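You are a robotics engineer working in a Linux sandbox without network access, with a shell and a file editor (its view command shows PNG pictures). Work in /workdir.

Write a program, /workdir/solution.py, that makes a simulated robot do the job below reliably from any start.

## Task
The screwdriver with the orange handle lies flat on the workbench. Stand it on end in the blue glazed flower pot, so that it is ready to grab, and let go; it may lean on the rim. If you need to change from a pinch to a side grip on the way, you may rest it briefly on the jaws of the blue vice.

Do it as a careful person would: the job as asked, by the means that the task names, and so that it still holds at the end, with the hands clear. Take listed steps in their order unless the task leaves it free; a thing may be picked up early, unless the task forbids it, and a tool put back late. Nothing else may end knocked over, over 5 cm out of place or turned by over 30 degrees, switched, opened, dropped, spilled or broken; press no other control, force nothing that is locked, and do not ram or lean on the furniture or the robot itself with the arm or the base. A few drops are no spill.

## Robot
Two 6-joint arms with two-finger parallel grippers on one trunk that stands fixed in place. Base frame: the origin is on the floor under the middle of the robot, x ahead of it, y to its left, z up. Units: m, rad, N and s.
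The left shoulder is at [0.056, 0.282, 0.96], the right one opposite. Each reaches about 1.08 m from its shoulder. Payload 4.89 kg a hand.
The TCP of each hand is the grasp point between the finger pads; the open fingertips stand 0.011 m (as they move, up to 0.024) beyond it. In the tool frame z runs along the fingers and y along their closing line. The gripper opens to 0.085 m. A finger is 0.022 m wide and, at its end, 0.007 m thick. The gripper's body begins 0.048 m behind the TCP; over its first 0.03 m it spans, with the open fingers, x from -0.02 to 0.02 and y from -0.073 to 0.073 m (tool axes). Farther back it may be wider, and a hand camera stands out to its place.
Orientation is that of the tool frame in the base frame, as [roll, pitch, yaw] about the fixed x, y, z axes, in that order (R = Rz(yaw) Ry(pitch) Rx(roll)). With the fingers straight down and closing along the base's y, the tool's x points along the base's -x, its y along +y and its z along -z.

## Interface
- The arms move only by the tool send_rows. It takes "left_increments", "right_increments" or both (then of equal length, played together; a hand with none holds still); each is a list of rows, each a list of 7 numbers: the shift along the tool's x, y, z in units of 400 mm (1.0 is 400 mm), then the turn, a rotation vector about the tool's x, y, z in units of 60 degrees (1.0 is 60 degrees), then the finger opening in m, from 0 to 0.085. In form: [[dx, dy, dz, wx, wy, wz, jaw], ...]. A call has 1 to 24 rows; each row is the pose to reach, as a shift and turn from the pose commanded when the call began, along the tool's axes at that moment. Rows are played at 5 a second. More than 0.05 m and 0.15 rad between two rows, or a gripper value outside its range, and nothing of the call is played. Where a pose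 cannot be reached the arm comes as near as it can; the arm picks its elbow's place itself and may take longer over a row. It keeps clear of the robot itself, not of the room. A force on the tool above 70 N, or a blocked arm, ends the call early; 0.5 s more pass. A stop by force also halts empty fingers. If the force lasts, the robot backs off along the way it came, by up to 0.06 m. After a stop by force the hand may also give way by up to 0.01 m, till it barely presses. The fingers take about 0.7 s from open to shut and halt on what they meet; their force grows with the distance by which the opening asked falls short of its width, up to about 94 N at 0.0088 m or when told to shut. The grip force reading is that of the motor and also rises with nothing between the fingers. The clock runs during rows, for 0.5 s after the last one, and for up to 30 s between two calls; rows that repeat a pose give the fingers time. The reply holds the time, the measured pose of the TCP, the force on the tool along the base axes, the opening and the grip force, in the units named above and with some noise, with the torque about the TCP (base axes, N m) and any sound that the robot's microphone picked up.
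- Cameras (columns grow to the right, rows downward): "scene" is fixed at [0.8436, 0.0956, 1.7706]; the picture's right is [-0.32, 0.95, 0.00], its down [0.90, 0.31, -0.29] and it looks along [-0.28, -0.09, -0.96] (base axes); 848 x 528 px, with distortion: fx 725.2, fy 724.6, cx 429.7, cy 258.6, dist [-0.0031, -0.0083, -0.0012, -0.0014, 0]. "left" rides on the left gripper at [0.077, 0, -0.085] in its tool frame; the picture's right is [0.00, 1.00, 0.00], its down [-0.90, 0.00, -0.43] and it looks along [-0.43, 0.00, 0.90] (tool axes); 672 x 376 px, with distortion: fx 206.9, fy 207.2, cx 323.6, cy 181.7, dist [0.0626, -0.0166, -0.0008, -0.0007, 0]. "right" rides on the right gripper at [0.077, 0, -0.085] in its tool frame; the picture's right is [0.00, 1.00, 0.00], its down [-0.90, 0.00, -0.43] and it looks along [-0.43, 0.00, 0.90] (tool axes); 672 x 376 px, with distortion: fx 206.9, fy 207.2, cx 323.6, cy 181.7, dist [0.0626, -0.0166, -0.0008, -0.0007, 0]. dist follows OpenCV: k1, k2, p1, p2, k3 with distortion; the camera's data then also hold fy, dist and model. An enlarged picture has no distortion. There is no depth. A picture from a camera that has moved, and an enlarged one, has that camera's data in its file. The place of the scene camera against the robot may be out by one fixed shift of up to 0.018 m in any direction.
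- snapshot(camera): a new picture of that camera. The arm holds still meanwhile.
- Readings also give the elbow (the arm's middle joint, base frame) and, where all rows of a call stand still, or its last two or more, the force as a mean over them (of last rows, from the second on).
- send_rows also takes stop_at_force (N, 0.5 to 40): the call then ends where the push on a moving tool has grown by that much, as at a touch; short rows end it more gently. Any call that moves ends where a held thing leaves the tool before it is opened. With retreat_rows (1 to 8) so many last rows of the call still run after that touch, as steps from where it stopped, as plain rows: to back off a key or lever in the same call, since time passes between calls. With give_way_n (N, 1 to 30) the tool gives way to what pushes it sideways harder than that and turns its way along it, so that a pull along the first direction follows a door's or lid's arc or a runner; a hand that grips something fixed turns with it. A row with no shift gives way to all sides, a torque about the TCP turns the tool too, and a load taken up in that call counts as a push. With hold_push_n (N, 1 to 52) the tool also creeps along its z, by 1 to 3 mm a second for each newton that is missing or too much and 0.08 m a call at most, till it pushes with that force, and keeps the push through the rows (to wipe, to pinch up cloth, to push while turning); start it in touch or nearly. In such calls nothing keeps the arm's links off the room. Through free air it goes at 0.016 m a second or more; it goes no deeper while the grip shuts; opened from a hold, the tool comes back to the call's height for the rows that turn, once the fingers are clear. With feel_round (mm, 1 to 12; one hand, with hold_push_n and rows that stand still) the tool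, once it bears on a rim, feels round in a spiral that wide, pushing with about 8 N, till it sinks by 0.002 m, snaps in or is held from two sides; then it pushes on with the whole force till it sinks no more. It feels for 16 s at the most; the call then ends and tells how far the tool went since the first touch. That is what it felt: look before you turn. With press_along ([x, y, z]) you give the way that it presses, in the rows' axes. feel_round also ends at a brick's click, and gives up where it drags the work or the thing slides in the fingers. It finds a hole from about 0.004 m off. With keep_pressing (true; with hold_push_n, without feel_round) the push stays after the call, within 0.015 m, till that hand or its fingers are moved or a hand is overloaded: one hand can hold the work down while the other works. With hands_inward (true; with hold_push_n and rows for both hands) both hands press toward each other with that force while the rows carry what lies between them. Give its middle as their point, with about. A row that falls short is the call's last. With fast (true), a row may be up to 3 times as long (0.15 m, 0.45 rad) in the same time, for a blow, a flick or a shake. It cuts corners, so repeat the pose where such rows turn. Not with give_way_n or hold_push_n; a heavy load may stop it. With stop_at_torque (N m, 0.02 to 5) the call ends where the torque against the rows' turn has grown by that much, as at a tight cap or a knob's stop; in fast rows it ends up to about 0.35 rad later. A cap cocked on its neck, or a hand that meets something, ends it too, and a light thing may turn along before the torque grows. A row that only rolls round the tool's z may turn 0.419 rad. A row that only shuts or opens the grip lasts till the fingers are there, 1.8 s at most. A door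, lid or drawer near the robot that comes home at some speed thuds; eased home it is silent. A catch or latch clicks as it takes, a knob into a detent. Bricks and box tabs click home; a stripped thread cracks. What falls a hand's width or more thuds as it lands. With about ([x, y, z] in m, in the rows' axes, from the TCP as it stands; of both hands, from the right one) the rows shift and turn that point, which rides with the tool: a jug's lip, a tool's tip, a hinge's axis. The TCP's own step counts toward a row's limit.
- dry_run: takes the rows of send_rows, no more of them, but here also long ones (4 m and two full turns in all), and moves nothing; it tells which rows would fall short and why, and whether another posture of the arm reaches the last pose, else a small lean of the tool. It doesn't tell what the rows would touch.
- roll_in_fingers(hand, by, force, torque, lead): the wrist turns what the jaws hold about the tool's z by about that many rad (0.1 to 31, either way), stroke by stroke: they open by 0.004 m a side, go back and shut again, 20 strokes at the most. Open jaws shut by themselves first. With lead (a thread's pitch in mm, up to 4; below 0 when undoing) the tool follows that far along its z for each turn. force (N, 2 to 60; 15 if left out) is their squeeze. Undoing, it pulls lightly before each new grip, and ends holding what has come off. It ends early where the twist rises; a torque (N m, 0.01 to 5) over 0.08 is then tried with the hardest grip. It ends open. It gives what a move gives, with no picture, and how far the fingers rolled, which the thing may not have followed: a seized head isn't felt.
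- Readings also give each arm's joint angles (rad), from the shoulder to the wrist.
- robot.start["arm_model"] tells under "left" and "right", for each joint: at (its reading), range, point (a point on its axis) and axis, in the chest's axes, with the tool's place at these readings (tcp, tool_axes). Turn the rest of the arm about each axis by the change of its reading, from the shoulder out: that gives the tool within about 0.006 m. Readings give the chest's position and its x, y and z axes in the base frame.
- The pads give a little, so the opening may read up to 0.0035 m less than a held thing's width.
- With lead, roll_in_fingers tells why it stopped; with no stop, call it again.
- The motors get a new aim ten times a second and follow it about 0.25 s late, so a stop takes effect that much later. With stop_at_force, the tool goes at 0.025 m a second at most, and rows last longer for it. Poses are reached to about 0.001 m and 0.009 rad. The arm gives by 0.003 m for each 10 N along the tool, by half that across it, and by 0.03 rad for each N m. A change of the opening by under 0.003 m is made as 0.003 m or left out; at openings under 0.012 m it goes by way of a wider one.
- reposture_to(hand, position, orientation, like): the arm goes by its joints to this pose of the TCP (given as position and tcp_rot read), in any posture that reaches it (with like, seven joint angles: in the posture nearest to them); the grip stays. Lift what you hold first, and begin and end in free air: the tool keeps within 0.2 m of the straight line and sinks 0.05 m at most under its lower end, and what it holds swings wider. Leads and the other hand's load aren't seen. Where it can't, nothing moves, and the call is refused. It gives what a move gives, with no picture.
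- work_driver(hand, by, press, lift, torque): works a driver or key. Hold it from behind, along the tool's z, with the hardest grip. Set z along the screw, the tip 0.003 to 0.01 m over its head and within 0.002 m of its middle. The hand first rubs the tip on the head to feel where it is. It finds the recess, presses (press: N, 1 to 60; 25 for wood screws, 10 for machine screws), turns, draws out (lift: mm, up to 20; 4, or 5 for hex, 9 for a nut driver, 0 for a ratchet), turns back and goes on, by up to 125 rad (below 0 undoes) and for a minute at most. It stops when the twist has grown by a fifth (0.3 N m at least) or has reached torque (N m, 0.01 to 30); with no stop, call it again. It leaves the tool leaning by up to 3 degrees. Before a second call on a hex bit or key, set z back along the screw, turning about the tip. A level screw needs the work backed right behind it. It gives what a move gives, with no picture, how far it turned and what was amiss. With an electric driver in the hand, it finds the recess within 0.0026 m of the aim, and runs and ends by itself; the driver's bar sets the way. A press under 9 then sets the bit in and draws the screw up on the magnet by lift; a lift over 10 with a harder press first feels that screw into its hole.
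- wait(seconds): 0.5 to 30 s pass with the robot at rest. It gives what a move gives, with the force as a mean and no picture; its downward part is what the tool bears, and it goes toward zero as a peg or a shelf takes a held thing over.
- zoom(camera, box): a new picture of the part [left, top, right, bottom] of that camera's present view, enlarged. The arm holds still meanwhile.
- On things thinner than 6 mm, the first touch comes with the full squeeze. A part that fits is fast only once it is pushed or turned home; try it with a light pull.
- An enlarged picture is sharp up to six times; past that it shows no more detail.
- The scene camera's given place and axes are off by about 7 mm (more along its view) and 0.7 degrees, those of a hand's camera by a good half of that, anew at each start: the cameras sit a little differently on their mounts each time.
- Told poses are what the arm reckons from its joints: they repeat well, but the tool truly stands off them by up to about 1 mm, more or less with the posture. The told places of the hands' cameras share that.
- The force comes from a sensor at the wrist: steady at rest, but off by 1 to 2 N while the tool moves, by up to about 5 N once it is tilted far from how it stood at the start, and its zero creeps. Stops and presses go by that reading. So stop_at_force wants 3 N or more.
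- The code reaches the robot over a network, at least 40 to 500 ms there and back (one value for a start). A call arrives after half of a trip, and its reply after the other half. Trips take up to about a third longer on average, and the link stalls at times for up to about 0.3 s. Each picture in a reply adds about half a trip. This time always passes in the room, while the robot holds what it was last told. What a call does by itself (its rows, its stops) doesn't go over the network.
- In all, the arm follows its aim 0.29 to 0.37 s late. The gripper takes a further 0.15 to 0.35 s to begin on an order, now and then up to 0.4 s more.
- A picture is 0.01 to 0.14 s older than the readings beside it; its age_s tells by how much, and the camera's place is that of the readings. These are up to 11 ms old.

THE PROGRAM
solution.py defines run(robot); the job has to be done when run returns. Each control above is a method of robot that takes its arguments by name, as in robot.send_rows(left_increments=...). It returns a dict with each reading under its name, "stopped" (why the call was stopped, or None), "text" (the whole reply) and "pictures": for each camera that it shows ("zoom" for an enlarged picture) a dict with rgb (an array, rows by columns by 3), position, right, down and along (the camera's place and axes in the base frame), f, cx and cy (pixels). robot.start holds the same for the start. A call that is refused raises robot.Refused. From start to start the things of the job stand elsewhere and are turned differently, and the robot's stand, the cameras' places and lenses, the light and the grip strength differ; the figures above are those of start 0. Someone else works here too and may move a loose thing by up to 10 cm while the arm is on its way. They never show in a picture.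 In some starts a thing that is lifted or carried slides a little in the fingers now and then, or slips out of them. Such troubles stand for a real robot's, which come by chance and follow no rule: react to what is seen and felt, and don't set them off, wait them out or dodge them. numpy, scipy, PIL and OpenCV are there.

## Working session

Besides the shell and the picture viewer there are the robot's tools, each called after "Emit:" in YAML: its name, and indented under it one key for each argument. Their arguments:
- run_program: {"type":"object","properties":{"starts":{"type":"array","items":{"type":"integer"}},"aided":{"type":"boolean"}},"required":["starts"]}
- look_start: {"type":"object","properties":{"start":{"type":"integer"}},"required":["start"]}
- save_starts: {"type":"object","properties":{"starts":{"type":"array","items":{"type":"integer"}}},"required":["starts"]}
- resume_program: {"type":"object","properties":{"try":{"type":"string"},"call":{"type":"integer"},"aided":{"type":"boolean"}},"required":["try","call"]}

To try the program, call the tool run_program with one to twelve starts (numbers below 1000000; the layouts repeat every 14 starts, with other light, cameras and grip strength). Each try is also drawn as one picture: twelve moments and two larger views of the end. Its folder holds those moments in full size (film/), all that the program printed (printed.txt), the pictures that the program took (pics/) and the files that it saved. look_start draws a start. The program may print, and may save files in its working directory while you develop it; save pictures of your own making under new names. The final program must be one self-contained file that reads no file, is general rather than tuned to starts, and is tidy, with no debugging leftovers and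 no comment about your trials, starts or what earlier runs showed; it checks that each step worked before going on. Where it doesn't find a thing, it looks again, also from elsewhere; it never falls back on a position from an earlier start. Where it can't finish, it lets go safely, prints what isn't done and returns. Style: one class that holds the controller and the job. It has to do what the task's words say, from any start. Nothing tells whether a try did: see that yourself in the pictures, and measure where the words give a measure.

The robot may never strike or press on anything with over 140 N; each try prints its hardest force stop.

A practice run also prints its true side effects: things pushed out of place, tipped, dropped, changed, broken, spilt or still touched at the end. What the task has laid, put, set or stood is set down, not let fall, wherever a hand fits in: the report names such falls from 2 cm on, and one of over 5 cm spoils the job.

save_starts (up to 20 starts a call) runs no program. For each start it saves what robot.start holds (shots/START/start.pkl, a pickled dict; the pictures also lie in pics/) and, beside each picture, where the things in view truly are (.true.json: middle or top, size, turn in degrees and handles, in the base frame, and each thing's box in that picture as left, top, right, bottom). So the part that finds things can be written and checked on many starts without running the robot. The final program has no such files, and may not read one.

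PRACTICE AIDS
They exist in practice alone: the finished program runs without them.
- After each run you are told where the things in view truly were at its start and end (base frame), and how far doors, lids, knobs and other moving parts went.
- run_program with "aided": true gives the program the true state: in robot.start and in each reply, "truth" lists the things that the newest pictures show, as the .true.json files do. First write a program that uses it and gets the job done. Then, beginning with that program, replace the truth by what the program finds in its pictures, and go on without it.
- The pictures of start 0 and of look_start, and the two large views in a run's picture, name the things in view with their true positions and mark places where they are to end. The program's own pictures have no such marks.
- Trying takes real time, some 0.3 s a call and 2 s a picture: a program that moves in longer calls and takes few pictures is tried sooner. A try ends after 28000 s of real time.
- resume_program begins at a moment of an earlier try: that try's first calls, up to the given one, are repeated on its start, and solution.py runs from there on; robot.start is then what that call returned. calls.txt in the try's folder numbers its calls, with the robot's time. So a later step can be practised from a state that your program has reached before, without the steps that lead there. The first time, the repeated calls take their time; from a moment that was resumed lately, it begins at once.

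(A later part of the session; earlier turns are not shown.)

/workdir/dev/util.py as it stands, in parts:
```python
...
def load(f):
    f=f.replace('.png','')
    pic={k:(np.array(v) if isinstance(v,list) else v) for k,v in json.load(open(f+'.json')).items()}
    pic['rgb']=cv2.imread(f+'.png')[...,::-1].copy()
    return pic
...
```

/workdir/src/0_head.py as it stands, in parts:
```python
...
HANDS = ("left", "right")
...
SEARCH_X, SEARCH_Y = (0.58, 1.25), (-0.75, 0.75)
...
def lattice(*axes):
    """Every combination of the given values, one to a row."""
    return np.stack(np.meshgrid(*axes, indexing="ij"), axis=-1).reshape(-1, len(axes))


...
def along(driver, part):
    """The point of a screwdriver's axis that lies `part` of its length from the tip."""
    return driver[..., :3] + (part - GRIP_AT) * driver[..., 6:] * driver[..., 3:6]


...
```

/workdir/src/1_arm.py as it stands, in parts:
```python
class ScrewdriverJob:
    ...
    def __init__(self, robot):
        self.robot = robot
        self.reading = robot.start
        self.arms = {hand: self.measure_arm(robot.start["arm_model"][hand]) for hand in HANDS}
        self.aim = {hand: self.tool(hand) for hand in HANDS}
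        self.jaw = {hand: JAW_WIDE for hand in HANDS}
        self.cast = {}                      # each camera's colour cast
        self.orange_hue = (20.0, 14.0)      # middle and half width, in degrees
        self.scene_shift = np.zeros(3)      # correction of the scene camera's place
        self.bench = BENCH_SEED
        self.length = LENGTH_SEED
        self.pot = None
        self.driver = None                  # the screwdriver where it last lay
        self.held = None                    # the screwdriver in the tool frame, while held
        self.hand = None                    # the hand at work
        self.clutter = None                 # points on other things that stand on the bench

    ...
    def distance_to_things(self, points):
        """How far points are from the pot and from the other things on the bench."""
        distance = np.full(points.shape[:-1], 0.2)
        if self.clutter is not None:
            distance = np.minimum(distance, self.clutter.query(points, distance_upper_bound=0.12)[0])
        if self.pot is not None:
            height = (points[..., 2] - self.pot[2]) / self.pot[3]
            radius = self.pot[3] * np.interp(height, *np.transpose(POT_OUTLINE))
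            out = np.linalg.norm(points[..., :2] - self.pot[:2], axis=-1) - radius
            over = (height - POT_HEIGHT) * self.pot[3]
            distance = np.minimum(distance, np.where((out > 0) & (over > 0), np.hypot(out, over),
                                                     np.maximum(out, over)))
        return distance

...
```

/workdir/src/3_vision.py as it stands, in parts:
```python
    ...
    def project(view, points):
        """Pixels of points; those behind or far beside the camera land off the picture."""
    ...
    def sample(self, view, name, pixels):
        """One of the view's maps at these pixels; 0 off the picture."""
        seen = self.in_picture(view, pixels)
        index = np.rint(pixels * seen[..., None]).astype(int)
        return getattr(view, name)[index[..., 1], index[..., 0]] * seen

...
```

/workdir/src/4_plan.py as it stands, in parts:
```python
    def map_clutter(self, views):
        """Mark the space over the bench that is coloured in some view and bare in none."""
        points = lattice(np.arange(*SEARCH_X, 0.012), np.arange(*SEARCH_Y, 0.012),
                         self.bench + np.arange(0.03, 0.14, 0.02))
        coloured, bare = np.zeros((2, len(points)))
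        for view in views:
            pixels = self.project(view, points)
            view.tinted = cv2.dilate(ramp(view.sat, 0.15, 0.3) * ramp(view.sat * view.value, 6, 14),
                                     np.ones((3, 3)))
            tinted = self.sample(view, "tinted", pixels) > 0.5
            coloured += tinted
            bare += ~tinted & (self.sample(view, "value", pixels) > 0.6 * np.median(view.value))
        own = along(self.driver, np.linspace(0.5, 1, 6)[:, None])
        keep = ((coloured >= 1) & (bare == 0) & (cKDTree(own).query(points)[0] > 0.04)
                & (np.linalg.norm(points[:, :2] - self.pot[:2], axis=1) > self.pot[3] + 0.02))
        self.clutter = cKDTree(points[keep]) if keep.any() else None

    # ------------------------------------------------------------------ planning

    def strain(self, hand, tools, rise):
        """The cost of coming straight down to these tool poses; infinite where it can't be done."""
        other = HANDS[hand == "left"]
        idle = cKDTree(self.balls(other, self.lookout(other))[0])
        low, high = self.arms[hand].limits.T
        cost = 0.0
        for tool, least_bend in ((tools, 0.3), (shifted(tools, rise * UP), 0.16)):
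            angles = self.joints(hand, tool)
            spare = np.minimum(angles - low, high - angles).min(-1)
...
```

```bash
cd /workdir && cat src/5_job.py mk.sh dev/wrap.py dev/off.py dev/tc.py dev/tp.py; ls runs shots | head -100
```

```text
    # ------------------------------------------------------------------ the job

    def stand_back(self):
        for hand in sorted(HANDS, key=lambda h: h != self.hand):
            self.travel(hand, self.lookout(hand))

    def locate_pot(self, scene, hand_views):
        """Find the pot, and by it correct the scene camera's place against the hands'."""
        rough = self.find_pot([scene])
        pot = self.find_pot(hand_views, rough, 0.06)
        if pot is None or rough is None:
            return rough if pot is None else pot
        seen = self.fit(self.pot_parts, "blue", [scene], np.r_[rough[:2], pot[2:]],
                        (0.02, 0.02, 1e-5, 0.002))
        self.scene_shift += pot[:3] - seen[:3]
        scene.position += pot[:3] - seen[:3]
        return pot

    def survey(self):
        self.stand_back()
        views = [self.look(camera) for camera in ("scene", *HANDS)]
        self.pot = self.locate_pot(views[0], views[1:])
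        if self.pot is None:
            raise RuntimeError("the pot was not found")
        self.bench = self.pot[2]
        if self.stands_in_pot(views):
            return True
        self.driver = self.find_lying_driver(views[0], self.bench + GRIP_RADIUS * self.length)
        if self.driver is None:
            raise RuntimeError("the screwdriver was not found")
        self.map_clutter(views)
        return False

    def stands_in_pot(self, views):
        azimuth = np.radians(np.arange(0, 360, 4))
        poses = np.vstack([self.leaning_poses(azimuth, gap) for gap in np.arange(-0.006, 0.02, 0.002)])
        scores = np.array([self.driver_scores(view, poses) for view in views])
        print("stands", scores[:, np.argmax(scores.sum(0))].round(2), scores.max(1).round(2))
        return scores.sum(0).max() > 0.6

    def follow_pot(self, view):
        """Check that the pot still stands where it stood, and else find it again."""
        views = [view]
        for camera in (HANDS[self.hand == "left"], "scene"):
            if self.pot_scores(views[-1], self.pot[None])[0] > 0.7:
                return
            views.append(self.look(camera))
        pot = self.find_pot(views, self.pot, 0.13)
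        if pot is None:
            raise RuntimeError("the pot was lost from view")
        self.pot = pot

    def follow_held(self, view):
        """Measure how the screwdriver now sits between the fingers."""
        tool = self.tool(self.hand)
        slide, sink, swing = lattice(np.arange(-12, 13) * 0.004, np.arange(-4, 5) * 0.004,
                                     np.arange(-10, 11) * 0.08).T[..., None]
        axis, across = self.held[3:6], np.cross(self.held[3:6], [0, 1, 0])
        poses = drivers(tool[0] + (self.held[:3] + slide * axis + sink * across) @ tool[1].T,
                        (np.cos(swing) * axis + np.sin(swing) * across) @ tool[1].T, self.length)
        change = np.abs(slide) + 3 * np.abs(sink) + 0.15 * np.abs(swing)
        pose = poses[np.argmax(self.driver_scores(view, poses) - change[:, 0])]
        pose = self.fit_driver([view], pose, (0.005, 0.005, 0.005, 0.1, 0.1, 0.1, 1e-5))
        if self.driver_scores(view, pose[None])[0] > 0.3:
            self.held = to_tool(tool, pose)

    def approach(self):
        """Bring a hand over the screwdriver; gives the grip's slant and skew and the view."""
        for _ in range(4):
            plan = self.plan_grip(self.driver)
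            if plan is None:
                raise RuntimeError("no hand can take the screwdriver")
            _, hand, slant, skew = plan
            if hand != self.hand:
                self.stand_back()
                self.hand = hand
            self.travel(hand, shifted(self.grip_pose(self.driver, slant, skew), 0.12 * UP))
            view = self.look(hand)
            seen = self.find_lying_driver(view, self.driver[2])
            if seen is None:
                raise RuntimeError("the screwdriver is no longer where it lay")
            self.follow_pot(view)
            moved = np.linalg.norm(seen[:2] - self.driver[:2]) > 0.025 or seen[3:6] @ self.driver[3:6] < 0.99
            self.driver = seen
            if not moved and np.isfinite(self.strain(hand, self.grip_pose(seen, slant, skew), 0.1)):
                return slant, skew, view
        raise RuntimeError("the screwdriver did not stay in one place")

    def pick_up(self):
        slant, skew, view = self.approach()
        hand, views = self.hand, [view]
        self.jaw[hand] = JAW_READY
        for height in (0.045, 0.01):
            goal = shifted(self.grip_pose(self.driver, slant, skew), height * UP)
            if height > 0.03:
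                self.move(hand, goal, step=0.025)
            elif self.feel_to(hand, goal, step=0.005, force=5):
                raise RuntimeError("the fingers met something over the screwdriver")
            views.append(self.look(hand))
            self.driver = self.fit_driver(views, self.driver, (0.01, 0.01, 0.015, 0.1, 0.1, 1e-4, 0.01))
            if self.driver_scores(views[-1], self.driver[None])[0] < 0.4:
                raise RuntimeError("the screwdriver is no longer under the hand")
        self.length = self.driver[6]
        grip = self.grip_pose(self.driver, slant, skew)
        if self.feel_to(hand, shifted(grip, 0.008 * UP), shifted(grip, -0.016 * UP), step=0.002, force=4):
            grip[0][2] = self.tool(hand)[0][2] + 0.004 * np.cos(slant) + 0.0015
        self.move(hand, grip)
        self.set_jaw(hand, 0.0, rows=6)
        self.set_jaw(hand, 0.0)
        if abs(self.reading[f"{hand}_grip_width"] - 2 * GRIP_RADIUS * self.length) > 0.008:
            raise RuntimeError("the fingers did not shut on the handle")
        self.held = to_tool((grip[0], self.grip_pose(self.driver, slant, 0.0)[1]), self.driver)
        self.follow_held(self.look(hand))
        self.move(hand, shifted(grip, 0.07 * UP), step=0.02)
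        self.follow_held(self.look(hand))

    def over_pot(self, azimuth, spin, height):
        """The tool pose with the screwdriver this high over its seat, clear of wall and rim."""
        seat = self.tool_for(self.leaning_poses(azimuth, 0.002), self.held, spin)
        return shifted(seat, height * UP + np.clip(0.3 * height, 0, 0.02) * level(azimuth))

    def set_in_pot(self):
        hand = self.hand
        for _ in range(4):
            cost, azimuth, spin = self.plan_placing(hand, self.held)
            if not np.isfinite(cost):
                raise RuntimeError(f"the {hand} hand can't reach the pot")
            self.travel(hand, self.over_pot(azimuth, spin, 0.115))
            views = [self.look(hand)]
            self.follow_held(views[0])
            self.follow_pot(views[0])
            if self.is_at(hand, self.over_pot(azimuth, spin, 0.115), 0.015):
                break
        else:
            raise RuntimeError("screwdriver and pot could not be lined up")
        for height in (0.05, 0.015):
            if self.feel_to(hand, self.over_pot(azimuth, spin, height), step=0.005, force=4):
                raise RuntimeError("the screwdriver met something on its way into the pot")
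            views.append(self.look(hand))
            self.follow_held(views[-1])
            self.pot = self.fit(self.pot_parts, "blue", views, self.pot, (0.01, 0.01, 0.006, 0.002))
        self.feel_to(hand, self.over_pot(azimuth, spin, 0.006), self.over_pot(azimuth, spin, -0.008),
                     step=0.0012, force=3)
        self.look(hand)
        self.held = None
        self.set_jaw(hand, 0.07, rows=10)
        self.look(hand)
        back = shifted(self.aim[hand], -0.06 * self.aim[hand][1][:, 2])
        self.move(hand, back, shifted(back, 0.08 * UP), step=0.02)
        self.stands_in_pot([self.look(hand)])

    def run(self):
        for _ in range(3):
            try:
                if self.survey():
                    return
                self.pick_up()
                self.set_in_pot()
            except RuntimeError as failure:
                print(failure)
                if self.held is not None:
                    return
                self.jaw = {hand: JAW_WIDE for hand in HANDS}


def run(robot):
    ScrewdriverJob(robot).run()
#!/bin/bash
cd /workdir; cat src/*.py > solution.py; [ "$1" = dev ] && cat dev/wrap.py >> solution.py; python3 -m py_compile solution.py


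# ---- development wrapper: logging only
import pickle
class _Spy:
    def __init__(s,robot,log): s._r=robot; s.start=robot.start; s.Refused=robot.Refused; s.log=log; s.T={}; s.rec=[]; s.last=robot.start; s.n=0; s.job=None
    def __getattr__(s,name):
        f=getattr(s._r,name)
        def g(**k):
            r=f(**k); s.n+=1
            if 'time_s' in r: s.last=r
            for t in r.get('truth',[]) if r['pictures'] else []: s.T[t['name']]=t
            for c,p in r['pictures'].items():
                q={a:b for a,b in p.items() if a!='rgb'}; q['png']=cv2.imencode('.png',p['rgb'])[1]
                import inspect
                s.rec.append(dict(cam=c,pic=q,T=dict(s.T),held=s.job.held is not None,hand=s.job.hand,where=[f.function for f in inspect.stack()[2:5]],r={a:b for a,b in s.last.items() if a not in('pictures','truth','text')}))
                s.log('  #%d pic %d %s'%(s.n,len(s.rec)-1,c))
            if name=='send_rows':
                h='left' if 'left_increments' in k else 'right'
                ex={a:b for a,b in r.items() if a not in s.start and 'allow' not in a and 'mean' not in a and 'stopped' not in a}
                s.log('  #%d t%.1f %s n%d %s w%.4f f%.0f F%s %s %s'%(s.n,r['time_s'],h[0],len(k[h+'_increments']),r[h+'_position'],r[h+'_grip_width'],r[h+'_finger_force'],r[h+'_contact_force'],(r['stopped'] or '').replace('the force on the tool changed by as much as was asked','TOUCH').split('; the commanded')[0],ex or ''))
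            return r
        return g
def _td(T):
    sd=T['cross screwdriver']; a=unit(np.array(sd['handles'][0])-sd['centre'])
    if abs(a[2])<0.03: a=-level(np.radians(sd['yaw']))
    L=sd['size'][0]; return drivers(np.array(sd['centre'])+a*L*(GRIP_AT-.5),a,L)
def _tp(T):
    t=T['blue pot']; R=T['glazed flower pot']['size'][0]/2 if 'glazed flower pot' in T else t['size'][0]*1.06
    return np.array([t['top'][0],t['top'][1],t['top'][2]-0.005,R])
def run(robot):
    np.set_printoptions(suppress=True,linewidth=200,precision=3)
    out=open('log.txt','w')
    def log(*a): out.write(' '.join(map(str,a))+'\n'); out.flush()
    import builtins
    def both(*a): log('PRINT',*a); builtins.print(*a)
    globals()['print']=both
    spy=_Spy(robot,log); J=ScrewdriverJob(spy); spy.job=J
    mm=lambda v:np.round(np.asarray(v)*1000,1)
    def derr(d):
        if d is None: return None
        if 'cross screwdriver' not in spy.T: return d
        t=_td(spy.T); return 'grip err %s tip err %s dL %s'%(mm((d-t)[:3]),mm(along(d,0)-along(t,0)),mm(d[6]-t[6]))
    def perr(p):
        if p is None: return None
        return 'err %s'%mm(p-_tp(spy.T)) if 'blue pot' in spy.T else p
    def heldinfo(r):
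        if J.held is None: return None
        tl=J.tool(J.hand); f=lambda h:'%s %.1f'%(mm(h[:3]),np.degrees(np.arctan2(-h[5],-h[3])))
        return '%s est %s'%(r,f(J.held))+(' true %s '%f(to_tool(tl,_td(spy.T)))+derr(to_base(tl,J.held))+' pot %s'%perr(J.pot) if spy.T else '')
    def hook(name,fmt):
        if not hasattr(J,name): return
        f=getattr(J,name)
        def g(*a,**k):
            if fmt is None: log(name.upper())
            r=f(*a,**k)
            if fmt: log(name,fmt(r))
            return r
        setattr(J,name,g)
    hook('locate_pot',lambda p:'%s shift %s'%(perr(p),mm(J.scene_shift))); hook('find_lying_driver',derr); hook('plan_grip',lambda b:b and (round(float(b[0]),2),b[1],np.degrees(b[2:])))
    hook('follow_pot',lambda r:perr(J.pot)); hook('follow_held',heldinfo); hook('stands_in_pot',str)
    for n in ('survey','pick_up','set_in_pot','lay_down','recover','let_go'): hook(n,None)
    try: J.run()
    finally:
        if spy.T:
            t=_td(spy.T); log('END lean %.0f tip'%np.degrees(np.arccos(t[5])),mm(along(t,0)-_tp(spy.T)[:3]))
        pickle.dump(dict(rec=spy.rec,start={a:b for a,b in robot.start.items() if a!='pictures'}),open('rec.pkl','wb'))
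import sys,time,glob; sys.path.insert(0,'/workdir/dev')
from util import *
exec(''.join(open(f).read() for f in sorted(glob.glob('/workdir/src/*.py'))))
np.set_printoptions(suppress=True,linewidth=200,precision=3)
def true_driver(sd):
    a=unit(np.array(sd['handles'][0])-sd['centre'])
    if sd['tilt']==0: a=-level(np.radians(sd['yaw']))
    L=sd['size'][0]; return drivers(np.array(sd['centre'])+a*L*(GRIP_AT-.5),a,L)
def true_pot(T):
    t=T['blue pot']; R=T['glazed flower pot']['size'][0]/2 if 'glazed flower pot' in T else t['size'][0]*1.06
    return np.array([t['top'][0],t['top'][1],t['top'][2]-0.005,R])
def true_vice(T):
    if 'bench vice jaw' not in T: return np.array([[0.75,-0.3,0.9]])
    J=np.array(T['bench vice jaw']['centre'])-[0,0,.081]; a=unit(np.array(T['bench vice jaw']['axis'])); M=np.array([a,np.cross(UP,a),UP])
    B=[((-0.025,0.025),(-0.058,0.058),(0.04,0.13)),((0.075,0.115),(-0.058,0.058),(0.0,0.13)),((0.115,0.185),(-0.04,0.04),(0,0.09)),((0.035,0.2),(-0.072,0.072),(0,0.018)),((-0.06,-0.04),(-0.095,0.095),(0.045,0.065))]
    return J+np.vstack([lattice(*[np.linspace(*r,6) for r in b]) for b in B])@M
def job(st): return ScrewdriverJob(SimpleNamespace(start=st))
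def rec(run):
    D=pickle.load(open(glob.glob(f'/workdir/runs/{run}/**/rec.pkl',recursive=True)[0],'rb'))
    for r in D['rec']: r['pic']['rgb']=cv2.imdecode(r['pic'].pop('png'),1)
    return D
from off import *
rows=[]
for run in sys.argv[1:]:
    D=rec(run); J=job(D['start']); views=[J.make_view(r['cam'],r['pic']) for r in D['rec'][:3]]
    J.pot=J.locate_pot(views[0],views[1:]); J.bench=J.pot[2]; J.driver=J.find_lying_driver(views[0],J.bench+.015); J.map_clutter(views)
    g=lattice(np.arange(1.25,0.58,-0.002),np.arange(0.7,-0.75,-0.002),[J.bench]); uv=J.project(views[0],g).astype('f4').reshape(335,-1,2)
    o=cv2.remap(np.clip(views[0].rgb,0,255).astype('u1'),uv[...,0],uv[...,1],1)[...,::-1].copy()
    P=J.clutter.data; 
    for p in P[np.argsort(P[:,2])]:
        c=cv2.applyColorMap(np.uint8([[min(255,(p[2]-J.bench)/.13*255)]]),cv2.COLORMAP_JET)[0,0].tolist()
        cv2.circle(o,(int((0.7-p[1])/.002),int((1.25-p[0])/.002)),2,c,-1)
    rows.append(np.hstack([o]+[cv2.resize(np.clip(v.rgb,0,255).astype('u1')[::-1,::-1,::-1],(480,335)) for v in views[1:]]))
cv2.imwrite('/workdir/my/g.png',np.vstack(rows))
from off import *
rng=np.random.default_rng(0)
for s in range(14):
    st,T=start(s); J=job(st); J.pot=true_pot(T); d=true_driver(T['cross screwdriver']); J.bench=J.pot[2]; J.length=d[6]; J.clutter=cKDTree(true_vice(T))
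    if s==0:
        for h in HANDS:
            q=J.joints(h,J.tool(h)); t=J.links(h,q)[0]; print(q,t[0]-J.tool(h)[0],abs(t[1]-J.tool(h)[1]).max(),J.joints(h,J.lookout(h)))
    t=time.time(); b=J.plan_grip(d); t=time.time()-t
    if b:
        g=J.grip_pose(d,b[2],b[3]); held=to_tool(J.grip_pose(d,b[2],0.),d); c,az,sp=J.plan_placing(b[1],held); tl=J.tool_for(J.leaning_poses(az,.002),held,sp)
        msg='%.1f %s slant %.0f skew %.0f | %.1f az %.0f spin %.0f'%(b[0],b[1],*np.degrees(b[2:]),c,np.degrees(az),np.degrees(sp))+' q %s %s room %.3f %.3f'%(J.joints(b[1],g)[[2,4,5]].round(1),J.joints(b[1],tl)[[2,4,5]].round(1),J.clearance(b[1],g),J.clearance(b[1],tl))
    else: msg='none'
    n=[0,0,0]; P=J.pot.copy()
    for k in range(12):
        J.pot=P.copy(); e=d.copy(); sh=level(rng.uniform(0,6.3))*rng.uniform(.05,.1)
        if k%2: J.pot[:3]+=sh
        else: e[:3]+=sh; e[3:6]=turn(UP,rng.uniform(-.15,.15))@e[3:6]
        if J.distance_to_things(along(e,np.linspace(0,1,8)[:,None])).min()<0.03: continue
        n[0]+=1
        if not J.plan_grip(e): n[1+(not J.grip_options(e))]+=1
    print(s,msg,'t %.1f'%t,n)
runs:
002_start0
003_start1
003_start11
003_start12
004_start12
005_start12
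006_start12
009_start0
009_start1
009_start11
009_start12

shots:
0
1
10
11
12
13
14
15
16
17
18
19
2
20
21
22
23
24
25
26
27
28
29
3
30
31
32
33
34
35
36
37
38
39
4
40
41
42
43
44
45
46
47
48
49
5
50
51
52
53
54
55
56
57
58
59
6
7
8
9
```

View /workdir/my/g.png

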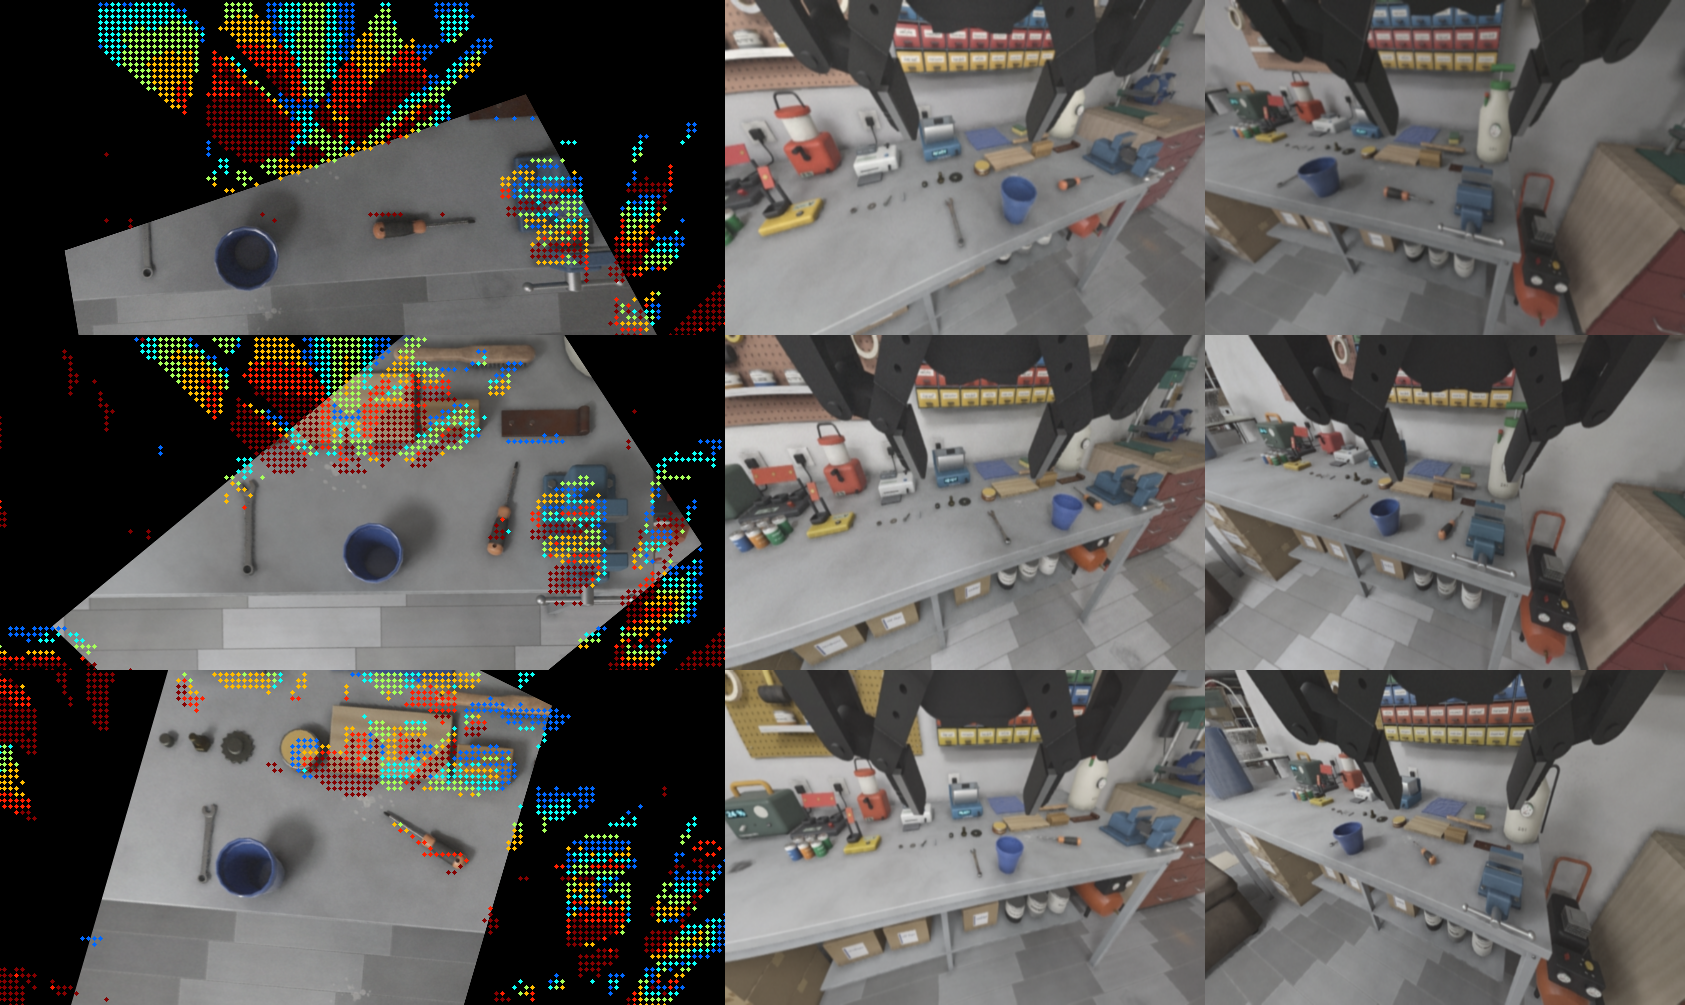

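```bash
cd /workdir && cat runs/009_start0/log.txt; ls -R runs/009_start0 | head -50; cat dev/util.py; python3 -c "
import json
print(json.dumps(json.load(open('shots/0/pics/000_scene.true.json')),indent=0)[:6000])" 2>&1 | tr -d '\n' | head -c 6000
```

```text
SURVEY
  #1 t2.2 l n7 [0.5199, 0.4201, 1.2504] w0.0851 f0 F[-0.2, 0.2, -1.0]  
  #2 t4.7 r n8 [0.5198, -0.4205, 1.2501] w0.0851 f0 F[-0.3, 0.5, -0.9]  
  #3 pic 0 scene
  #4 pic 1 left
  #5 pic 2 right
locate_pot err [ 0.5  4.3  3.7 -1.8] shift [12.   3.9  0. ]
PRINT stands [0. 0. 0.] [0. 0. 0.]
stands_in_pot False
find_lying_driver grip err [-0.1  7.1  3.9] tip err [-1.9 13.4  3.9] dL -8.2
PICK_UP
plan_grip None
PRINT no hand can take the screwdriver
SURVEY
  #6 pic 3 scene
  #7 pic 4 left
  #8 pic 5 right
locate_pot err [ 0.4  4.2  4.5 -2.1] shift [11.7  3.6  0. ]
PRINT stands [0. 0. 0.] [0. 0. 0.]
stands_in_pot False
find_lying_driver grip err [-0.3  7.1  4.8] tip err [-2.1 13.4  4.8] dL -8.3
PICK_UP
plan_grip None
PRINT no hand can take the screwdriver
SURVEY
  #9 pic 6 scene
  #10 pic 7 left
  #11 pic 8 right
locate_pot err [ 0.4  4.2  4.6 -2.1] shift [11.8  3.7  0. ]
PRINT stands [0. 0. 0.] [0. 0. 0.]
stands_in_pot False
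find_lying_driver grip err [-0.3  7.2  5. ] tip err [-1.7 13.4  5. ] dL -8.1
PICK_UP
plan_grip None
PRINT no hand can take the screwdriver
END lean 90 tip [  65.7 -443.4   15. ]
runs/009_start0:
calls.txt
film
film.png
log.txt
pics
printed.txt
rec.pkl
solution.py

runs/009_start0/film:
00_0s.png
01_0s.png
02_5s.png
03_5s.png
04_5s.png
05_6s.png
06_6s.png
07_7s.png
08_7s.png
09_7s.png
10_8s.png
11_8s.png

runs/009_start0/pics:
000_left.json
000_left.png
000_right.json
000_right.png
000_scene.json
000_scene.png
003_scene.json
003_scene.png
004_left.json
004_left.png
005_right.json
005_right.png
006_scene.json
006_scene.png
007_left.json
007_left.png
008_right.json
008_right.png
009_scene.json
009_scene.png
010_left.json
010_left.png
011_right.json
011_right.png
import json,cv2,numpy as np,pickle
def load(f):
    f=f.replace('.png','')
    pic={k:(np.array(v) if isinstance(v,list) else v) for k,v in json.load(open(f+'.json')).items()}
    pic['rgb']=cv2.imread(f+'.png')[...,::-1].copy()
    return pic
def start(s):
    st=pickle.load(open(f'/workdir/shots/{s}/start.pkl','rb')); d={}
    for k in (s,s%14):
      for c in ['scene','left','right']:
        for t in json.load(open(f'/workdir/shots/{k}/pics/000_{c}.true.json'))['things']: d.setdefault(t['name'],t)
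    return st,d
{"time_s": 0.0,"things": [{"name": "cross screwdriver","centre": [0.8,-0.149,0.898],"size": [0.204,0.034,0.031],"yaw": -84.0,"tilt": 0,"foot_top_z": [0.883,0.914],"handles": [[0.794,-0.092,0.898]],"box": [173,347,335,399]},{"name": "blue pot","top": [0.745,0.193,0.888],"size": [0.055,0.055],"yaw": 5.0},{"name": "glazed flower pot","centre": [0.745,0.193,0.931],"size": [0.116,0.116,0.095],"yaw": 5.0,"tilt": 0,"foot_top_z": [0.883,0.978],"box": [494,359,602,468]},{"name": "spanner","centre": [0.787,0.407,0.887],"size": [0.188,0.032,0.01],"yaw": 4.0,"tilt": 1,"foot_top_z": [0.881,0.893],"handles": [[0.788,0.406,0.887]],"box": [693,433,726,532]},{"name": "bench vice handle","centre": [0.697,-0.414,0.938],"handles": [[0.698,-0.474,0.938]],"moves": "turns","axis": [1.0,0.07,0.0],"pivot": [0.722,-0.412,0.938],"now": 0.0,"shut_open": [0.0,360.0],"box": [3,186,151,235]},{"name": "bench vice jaw","centre": [0.747,-0.41,0.964],"moves": "slides","axis": [1.0,0.07,0.0],"now": 0.0,"shut_open": [-0.02,0.052],"box": [-12,212,99,274]}]}
```

```bash
cd /workdir && python3 - <<'E'
import json,glob
for s in range(60):
    d={}
    for c in ['scene','left','right']:
        for t in json.load(open(f'shots/{s}/pics/000_{c}.true.json'))['things']: d.setdefault(t['name'],t)
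    print(s,d.get('bench vice handle',{}).get('now'),d.get('bench vice jaw',{}).get('now'),end=' | ')
E
python3 - <<'E'
import re
p='/workdir/src/4_plan.py'; s=open(p).read()
i=s.index('    def map_clutter'); j=s.index('    # ------------------------------------------------------------------ planning')
s=s[:i]+'''    def map_clutter(self, views):
        """Mark the space over the grey bench that is coloured in every view that shows it.

        Only what is blue throughout, like the vice, may be tall.
        """
        points = lattice(np.arange(*SEARCH_X, 0.01), np.arange(*SEARCH_Y, 0.01),
                         self.bench + np.arange(0.02, 0.14, 0.0185))
        shown, coloured, blue = np.zeros((3, len(points)))
        for view in views:
            tinted = (view.sat > 0.2) & (view.sat * view.value > 9)
            view.tinted, view.bluish = (
                cv2.erode(cv2.dilate(mask.astype(np.uint8), np.ones((9, 9))), np.ones((7, 7)))
                for mask in (tinted, tinted & (np.abs(view.hue - 210) < 40)))
            _, dark = cv2.connectedComponents(np.uint8(view.value < 0.5 * np.median(view.value)))
            fingers = np.isin(dark, dark[-1]) & (dark > 0) & (view.camera in HANDS)
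            view.open = cv2.erode(np.uint8(~fingers), np.ones((7, 7))) | view.tinted
            pixels = self.project(view, points)
            shown += self.sample(view, "open", pixels)
            coloured += self.sample(view, "tinted", pixels)
            blue += self.sample(view, "bluish", pixels)
        agree = np.where(points[:, 2] < self.bench + 0.06, coloured, blue)
        own = cKDTree(along(self.driver, np.linspace(0, 1, 12)[:, None])[:, :2])
        keep = ((agree == shown) & (shown >= 2) & (own.query(points[:, :2])[0] > 0.03)
                & (np.linalg.norm(points[:, :2] - self.pot[:2], axis=1) > self.pot[3] + 0.02))
        self.clutter = cKDTree(points[keep]) if keep.any() else None

'''+s[j:]
open(p,'w').write(s)
E
cd dev && python3 tc.py 009_start0 009_start1 009_start11 009_start12
```

```text
0 0.0 0.0 | 1 0.0 0.0 | 2 0.0 0.0 | 3 0.0 0.0 | 4 0.0 0.0 | 5 0.0 0.0 | 6 0.0 0.0 | 7 0.0 0.0 | 8 None None | 9 0.0 0.0 | 10 0.0 0.0 | 11 0.0 0.0 | 12 0.0 0.0 | 13 0.0 0.0 | 14 0.0 None | 15 0.0 0.0 | 16 0.0 0.0 | 17 None None | 18 0.0 0.0 | 19 0.0 0.0 | 20 0.0 0.0 | 21 0.0 0.0 | 22 None None | 23 0.0 0.0 | 24 0.0 0.0 | 25 0.0 0.0 | 26 0.0 0.0 | 27 0.0 0.0 | 28 0.0 0.0 | 29 0.0 0.0 | 30 0.0 0.0 | 31 0.0 0.0 | 32 0.0 0.0 | 33 0.0 0.0 | 34 0.0 0.0 | 35 0.0 0.0 | 36 None None | 37 0.0 0.0 | 38 0.0 0.0 | 39 0.0 0.0 | 40 0.0 0.0 | 41 0.0 0.0 | 42 0.0 0.0 | 43 0.0 0.0 | 44 0.0 0.0 | 45 0.0 0.0 | 46 0.0 0.0 | 47 0.0 0.0 | 48 0.0 0.0 | 49 0.0 0.0 | 50 None None | 51 0.0 0.0 | 52 0.0 0.0 | 53 0.0 0.0 | 54 0.0 0.0 | 55 0.0 0.0 | 56 None None | 57 0.0 0.0 | 58 0.0 0.0 | 59 0.0 0.0 | 
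```

View /workdir/my/g.png

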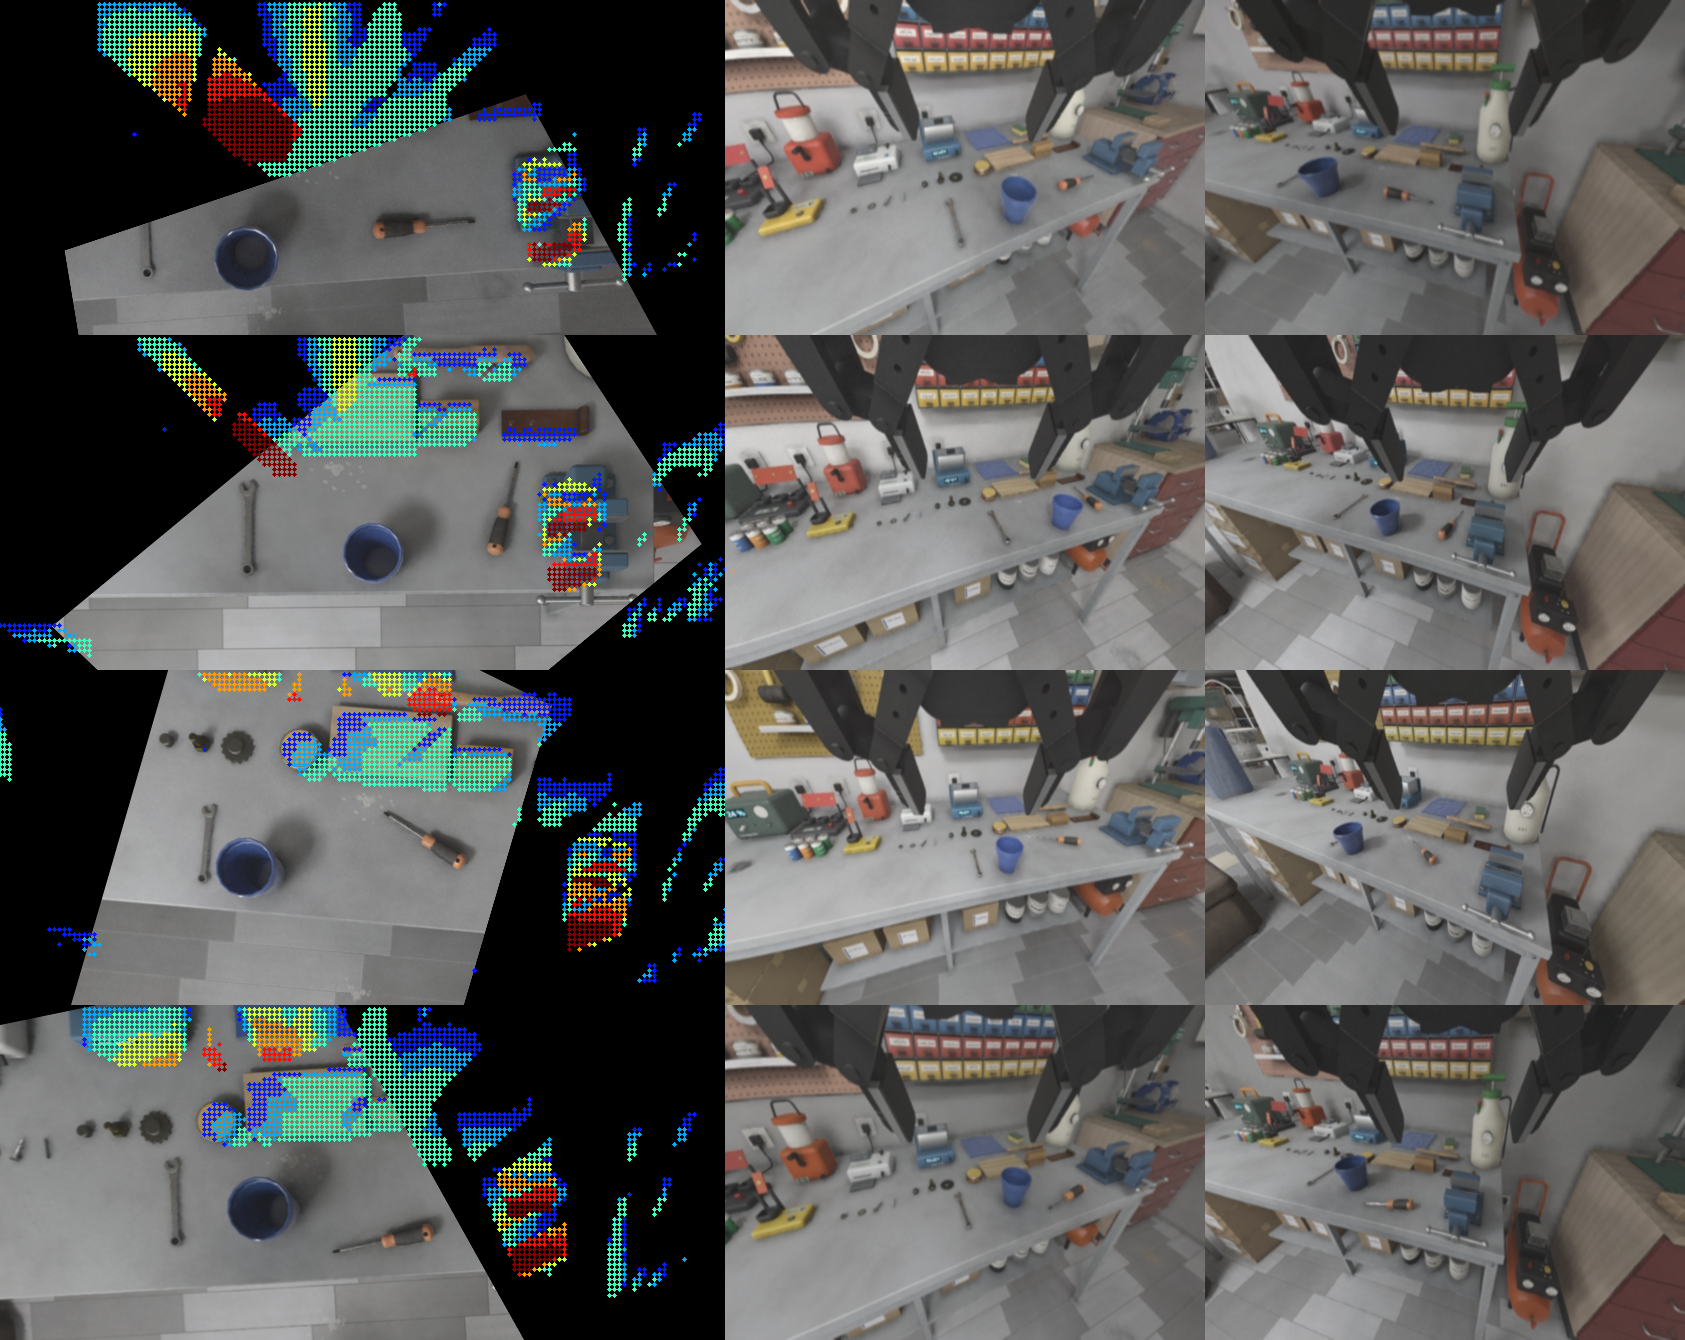

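```bash
cd /workdir && python3 - <<'E'
p='/workdir/src/4_plan.py'; s=open(p).read()
i=s.index('        agree = np.where'); j=s.index('    # ------------------------------------------------------------------ planning')
s=s[:i]+'''        own = cKDTree(along(self.driver, np.linspace(0, 1, 12)[:, None])[:, :2])
        other = ((shown >= 2) & (own.query(points[:, :2])[0] > 0.03)
                 & (np.linalg.norm(points[:, :2] - self.pot[:2], axis=1) > self.pot[3] + 0.02))
        low = other & (coloured == shown) & (points[:, 2] < self.bench + 0.06)
        tall = other & (blue == shown)
        footing = cKDTree(points[tall & (points[:, 2] < self.bench + 0.03), :2])
        keep = low | tall & (footing.query(points[:, :2], distance_upper_bound=0.1)[0] < 0.1)
        self.clutter = cKDTree(points[keep])

'''+s[j:]
open(p,'w').write(s)
p='/workdir/src/1_arm.py'; s=open(p).read()
s=s.replace('''        self.clutter = None                 # points on other things that stand on the bench''','''        self.clutter = cKDTree(np.empty((0, 3)))    # points on the other things on the bench''')
s=s.replace('''        distance = np.full(points.shape[:-1], 0.2)
        if self.clutter is not None:
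            distance = np.minimum(distance, self.clutter.query(points, distance_upper_bound=0.12)[0])
''','''        distance = np.minimum(self.clutter.query(points, distance_upper_bound=0.12)[0], 0.2)
''')
open(p,'w').write(s)
E
python3 -c "
from scipy.spatial import cKDTree; import numpy as np, scipy; print(scipy.__version__, cKDTree(np.empty((0,3))).query(np.zeros((2,3)),distance_upper_bound=.1))"
cd dev && python3 tc.py 009_start0 009_start1 009_start11 009_start12 && cd .. && ./mk.sh dev
```

```text
1.16.1 (array([inf, inf]), array([0, 0]))
```

Emit:
run_program:
  starts: [0,1,2,3,11,12]
  aided: true

```text
start 0: the program ran to its end; ended at 69 s after 49 calls; force stops 0; side effects: none; picture: runs/010_start0/film.png
truly, at the start (base frame, m): cross screwdriver middle [0.8, -0.149, 0.898], turned -84.0 degrees; blue pot top [0.745, 0.193, 0.888], turned 5.0 degrees; glazed flower pot middle [0.745, 0.193, 0.931], turned 5.0 degrees; spanner middle [0.787, 0.407, 0.887], turned 4.0 degrees; bench vice handle middle [0.697, -0.414, 0.938], turned to 0.0 degrees (shut 0.0, open 360.0); bench vice jaw middle [0.747, -0.41, 0.964], slid to 0.0 (shut -0.02, open 0.052)
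truly, at the end (base frame, m): cross screwdriver middle [0.759, 0.224, 0.971], turned -165.0 degrees; blue pot top [0.733, 0.217, 0.888], turned 10.0 degrees; bench vice handle middle [0.697, -0.414, 0.938], turned to 0.0 degrees (shut 0.0, open 360.0); bench vice jaw middle [0.747, -0.41, 0.964], slid to 0.0 (shut -0.02, open 0.052); glazed flower pot middle [0.733, 0.217, 0.931], turned 10.0 degrees
truly, parts that move: bench vice handle turns from 0 (shut) to 360 (open) degrees: 0 at the start, 0 to 0 on the way, 0 at the end; bench vice jaw slides from -20 (shut) to 52 (open) mm: 0 at the start, 0 to 0 on the way, 0 at the end; ultrasonic cleaner switch turns from 0 (shut) to 50 (open) degrees: -0 at the start, -0 to -0 on the way, -0 at the end
stands [0. 0. 0.] [0. 0. 0.]
the screwdriver is no longer under the hand
stands [0. 0. 0.] [0. 0. 0.]
stands [0.1] [0.1]
stands [0.   0.18 0.07] [0.1  0.23 0.16]
the screwdriver was not found

start 1: the program ran to its end; ended at 38 s after 25 calls; force stops 0; side effects: screwdriver is still touched; picture: runs/010_start1/film.png
truly, at the start (base frame, m): cross screwdriver middle [0.903, -0.301, 0.896], turned -14.0 degrees; blue pot top [0.799, -0.056, 0.886], turned -15.0 degrees; bench vice handle middle [0.722, -0.448, 0.936], turned to 0.0 degrees (shut 0.0, open 360.0); bench vice jaw middle [0.772, -0.448, 0.962], slid to 0.0 (shut -0.02, open 0.052); glazed flower pot middle [0.799, -0.056, 0.925], turned -15.0 degrees; spanner middle [0.864, 0.207, 0.885], turned 1.0 degrees
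truly, at the end (base frame, m): cross screwdriver middle [0.823, -0.03, 0.974], turned -148.0 degrees; blue pot top [0.789, -0.047, 0.886], turned -13.0 degrees; glazed flower pot middle [0.789, -0.047, 0.925], turned -13.0 degrees; spanner middle [0.864, 0.207, 0.885], turned 1.0 degrees; pine board middle [1.097, -0.004, 0.89], turned -89.0 degrees; oak offcut middle [1.069, -0.194, 0.911], turned -89.0 degrees; open wax tin middle [1.065, 0.171, 0.894], turned -89.0 degrees; bicycle sprocket middle [1.063, 0.306, 0.888], turned 1.0 degrees; bench vice jaw middle [0.772, -0.448, 0.962], slid to 0.0 (shut -0.02, open 0.052); wire brush middle [1.189, -0.223, 0.901], turned -89.0 degrees
truly, parts that move: bench vice handle turns from 0 (shut) to 360 (open) degrees: 0 at the start, 0 to 0 on the way, 0 at the end; bench vice jaw slides from -20 (shut) to 52 (open) mm: 0 at the start, 0 to 0 on the way, 0 at the end; garden pressure sprayer relief button slides from 0 (shut) to 6 (open) mm: -0 at the start, -0 to -0 on the way, -0 at the end
stands [0. 0. 0.] [0. 0. 0.]
the screwdriver met something on its way into the pot

start 2: the program ran to its end; ended at 42 s after 27 calls; force stops 0; side effects: screwdriver is still touched; picture: runs/010_start2/film.png
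truly, at the start (base frame, m): cross screwdriver middle [0.853, -0.215, 0.891], turned 13.0 degrees; blue pot top [0.967, 0.196, 0.881], turned -20.0 degrees; bench vice handle middle [0.689, -0.509, 0.932], turned to 0.0 degrees (shut 0.0, open 360.0); bench vice jaw middle [0.739, -0.514, 0.957], slid to 0.0 (shut -0.02, open 0.052)
truly, at the end (base frame, m): cross screwdriver middle [0.97, 0.165, 0.969], turned 84.0 degrees; blue pot top [0.967, 0.196, 0.881], turned -19.0 degrees; glazed flower pot middle [0.967, 0.196, 0.921], turned -19.0 degrees; open wax tin middle [1.098, 0.069, 0.889], turned -96.0 degrees; bicycle sprocket middle [1.111, 0.203, 0.883], turned -6.0 degrees; spanner middle [0.921, 0.31, 0.88], turned -6.0 degrees; brass hose union middle [1.118, 0.273, 0.896], turned -6.0 degrees; tap aerator middle [1.125, 0.342, 0.884], turned -6.0 degrees; ultrasonic cleaner switch middle [1.255, 0.138, 0.907], turned to -0.0 degrees (shut 0.0, open 50.0); pine board middle [1.11, -0.109, 0.885], turned -96.0 degrees; wall plug middle [1.103, 0.43, 0.88], turned -2.0 degrees; bench vice handle middle [0.689, -0.509, 0.932], turned to 0.0 degrees (shut 0.0, open 360.0); bench vice jaw middle [0.739, -0.514, 0.957], slid to 0.0 (shut -0.02, open 0.052); ultrasonic cleaner lid middle [1.376, 0.197, 1.017], turned to -0.0 degrees (shut 0.0, open 95.0); ultrasonic cleaner middle [1.362, 0.198, 0.944], turned -96.0 degrees
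truly, parts that move: bench vice handle turns from 0 (shut) to 360 (open) degrees: 0 at the start, 0 to 0 on the way, 0 at the end; bench vice jaw slides from -20 (shut) to 52 (open) mm: 0 at the start, 0 to 0 on the way, 0 at the end; ultrasonic cleaner switch turns from 0 (shut) to 50 (open) degrees: -0 at the start, -0 to -0 on the way, -0 at the end; ultrasonic cleaner lid turns from 0 (shut) to 95 (open) degrees: -0 at the start, -0 to -0 on the way, -0 at the end
stands [0. 0. 0.] [0. 0. 0.]
the screwdriver met something on its way into the pot

start 3: the program ran to its end; ended at 49 s after 39 calls; force stops 0; side effects: none; picture: runs/010_start3/film.png
truly, at the start (base frame, m): cross screwdriver middle [0.745, -0.09, 0.901], turned -93.0 degrees; blue pot top [0.79, 0.108, 0.891], turned 51.0 degrees; spanner middle [0.856, 0.31, 0.89], turned -4.0 degrees; glazed flower pot middle [0.79, 0.108, 0.931], turned 51.0 degrees; bench vice handle middle [0.65, -0.5, 0.942], turned to 0.0 degrees (shut 0.0, open 360.0); bench vice jaw middle [0.7, -0.504, 0.967], slid to 0.0 (shut -0.02, open 0.052)
truly, at the end (base frame, m): cross screwdriver middle [0.814, 0.112, 0.968], turned -168.0 degrees; blue pot top [0.79, 0.108, 0.891], turned 53.0 degrees; bench vice handle middle [0.65, -0.5, 0.942], turned to 0.0 degrees (shut 0.0, open 360.0); bench vice jaw middle [0.7, -0.504, 0.967], slid to 0.0 (shut -0.02, open 0.052)
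truly, parts that move: bench vice handle turns from 0 (shut) to 360 (open) degrees: 0 at the start, 0 to 0 on the way, 0 at the end; bench vice jaw slides from -20 (shut) to 52 (open) mm: 0 at the start, 0 to 0 on the way, 0 at the end; ultrasonic cleaner switch turns from 0 (shut) to 50 (open) degrees: -0 at the start, -0 to -0 on the way, -0 at the end
stands [0. 0. 0.] [0. 0. 0.]
stands [0.98] [0.98]
stands [0.08 0.44 0.07] [0.13 0.54 0.14]
no hand can take the screwdriver
stands [0.08 0.45 0.07] [0.14 0.58 0.13]
no hand can take the screwdriver

start 11: the program ran to its end; ended at 62 s after 41 calls; force stops 0; side effects: none; picture: runs/010_start11/film.png
truly, at the start (base frame, m): cross screwdriver middle [0.913, -0.145, 0.886], turned 57.0 degrees; blue pot top [0.842, 0.175, 0.876], turned 102.0 degrees; bench vice handle middle [0.686, -0.485, 0.926], turned to 0.0 degrees (shut 0.0, open 360.0); bench vice jaw middle [0.736, -0.489, 0.952], slid to 0.0 (shut -0.02, open 0.052); glazed flower pot middle [0.842, 0.175, 0.916], turned 102.0 degrees
truly, at the end (base frame, m): cross screwdriver middle [0.872, 0.171, 0.956], turned 123.0 degrees; blue pot top [0.858, 0.19, 0.876], turned 109.0 degrees; bench vice handle middle [0.686, -0.485, 0.926], turned to 0.0 degrees (shut 0.0, open 360.0); bench vice jaw middle [0.736, -0.489, 0.952], slid to 0.0 (shut -0.02, open 0.052)
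truly, parts that move: bench vice handle turns from 0 (shut) to 360 (open) degrees: 0 at the start, 0 to 0 on the way, 0 at the end; bench vice jaw slides from -20 (shut) to 52 (open) mm: 0 at the start, 0 to 0 on the way, 0 at the end; ultrasonic cleaner switch turns from 0 (shut) to 50 (open) degrees: -0 at the start, -0 to -0 on the way, -0 at the end
stands [0. 0. 0.] [0. 0. 0.]
stands [0.88] [0.88]
stands [0.68 0.51 0.16] [0.68 0.75 0.32]

start 12: the program ran to its end; ended at 52 s after 41 calls; force stops 0; side effects: none; picture: runs/010_start12/film.png
truly, at the start (base frame, m): cross screwdriver middle [0.776, -0.062, 0.887], turned 102.0 degrees; blue pot top [0.84, 0.148, 0.876], turned 97.0 degrees; bench vice handle middle [0.701, -0.369, 0.926], turned to 0.0 degrees (shut 0.0, open 360.0); bench vice jaw middle [0.751, -0.367, 0.952], slid to 0.0 (shut -0.02, open 0.052); glazed flower pot middle [0.84, 0.148, 0.919], turned 97.0 degrees; spanner middle [0.857, 0.36, 0.875], turned 3.0 degrees
truly, at the end (base frame, m): cross screwdriver middle [0.853, 0.133, 0.962], turned 85.0 degrees; blue pot top [0.847, 0.162, 0.876], turned 96.0 degrees; bench vice handle middle [0.701, -0.369, 0.926], turned to 0.0 degrees (shut 0.0, open 360.0); bench vice jaw middle [0.751, -0.367, 0.952], slid to 0.0 (shut -0.02, open 0.052)
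truly, parts that move: bench vice handle turns from 0 (shut) to 360 (open) degrees: 0 at the start, 0 to 0 on the way, 0 at the end; bench vice jaw slides from -20 (shut) to 52 (open) mm: 0 at the start, 0 to 0 on the way, 0 at the end; ultrasonic cleaner switch turns from 0 (shut) to 50 (open) degrees: -0 at the start, -0 to -0 on the way, -0 at the end
stands [0. 0. 0.] [0. 0. 0.]
stands [0.12] [0.12]
stands [0.05 0.01 0.18] [0.11 0.08 0.18]
the screwdriver was not found
stands [0.05 0.01 0.15] [0.11 0.08 0.15]
the screwdriver was not found
```

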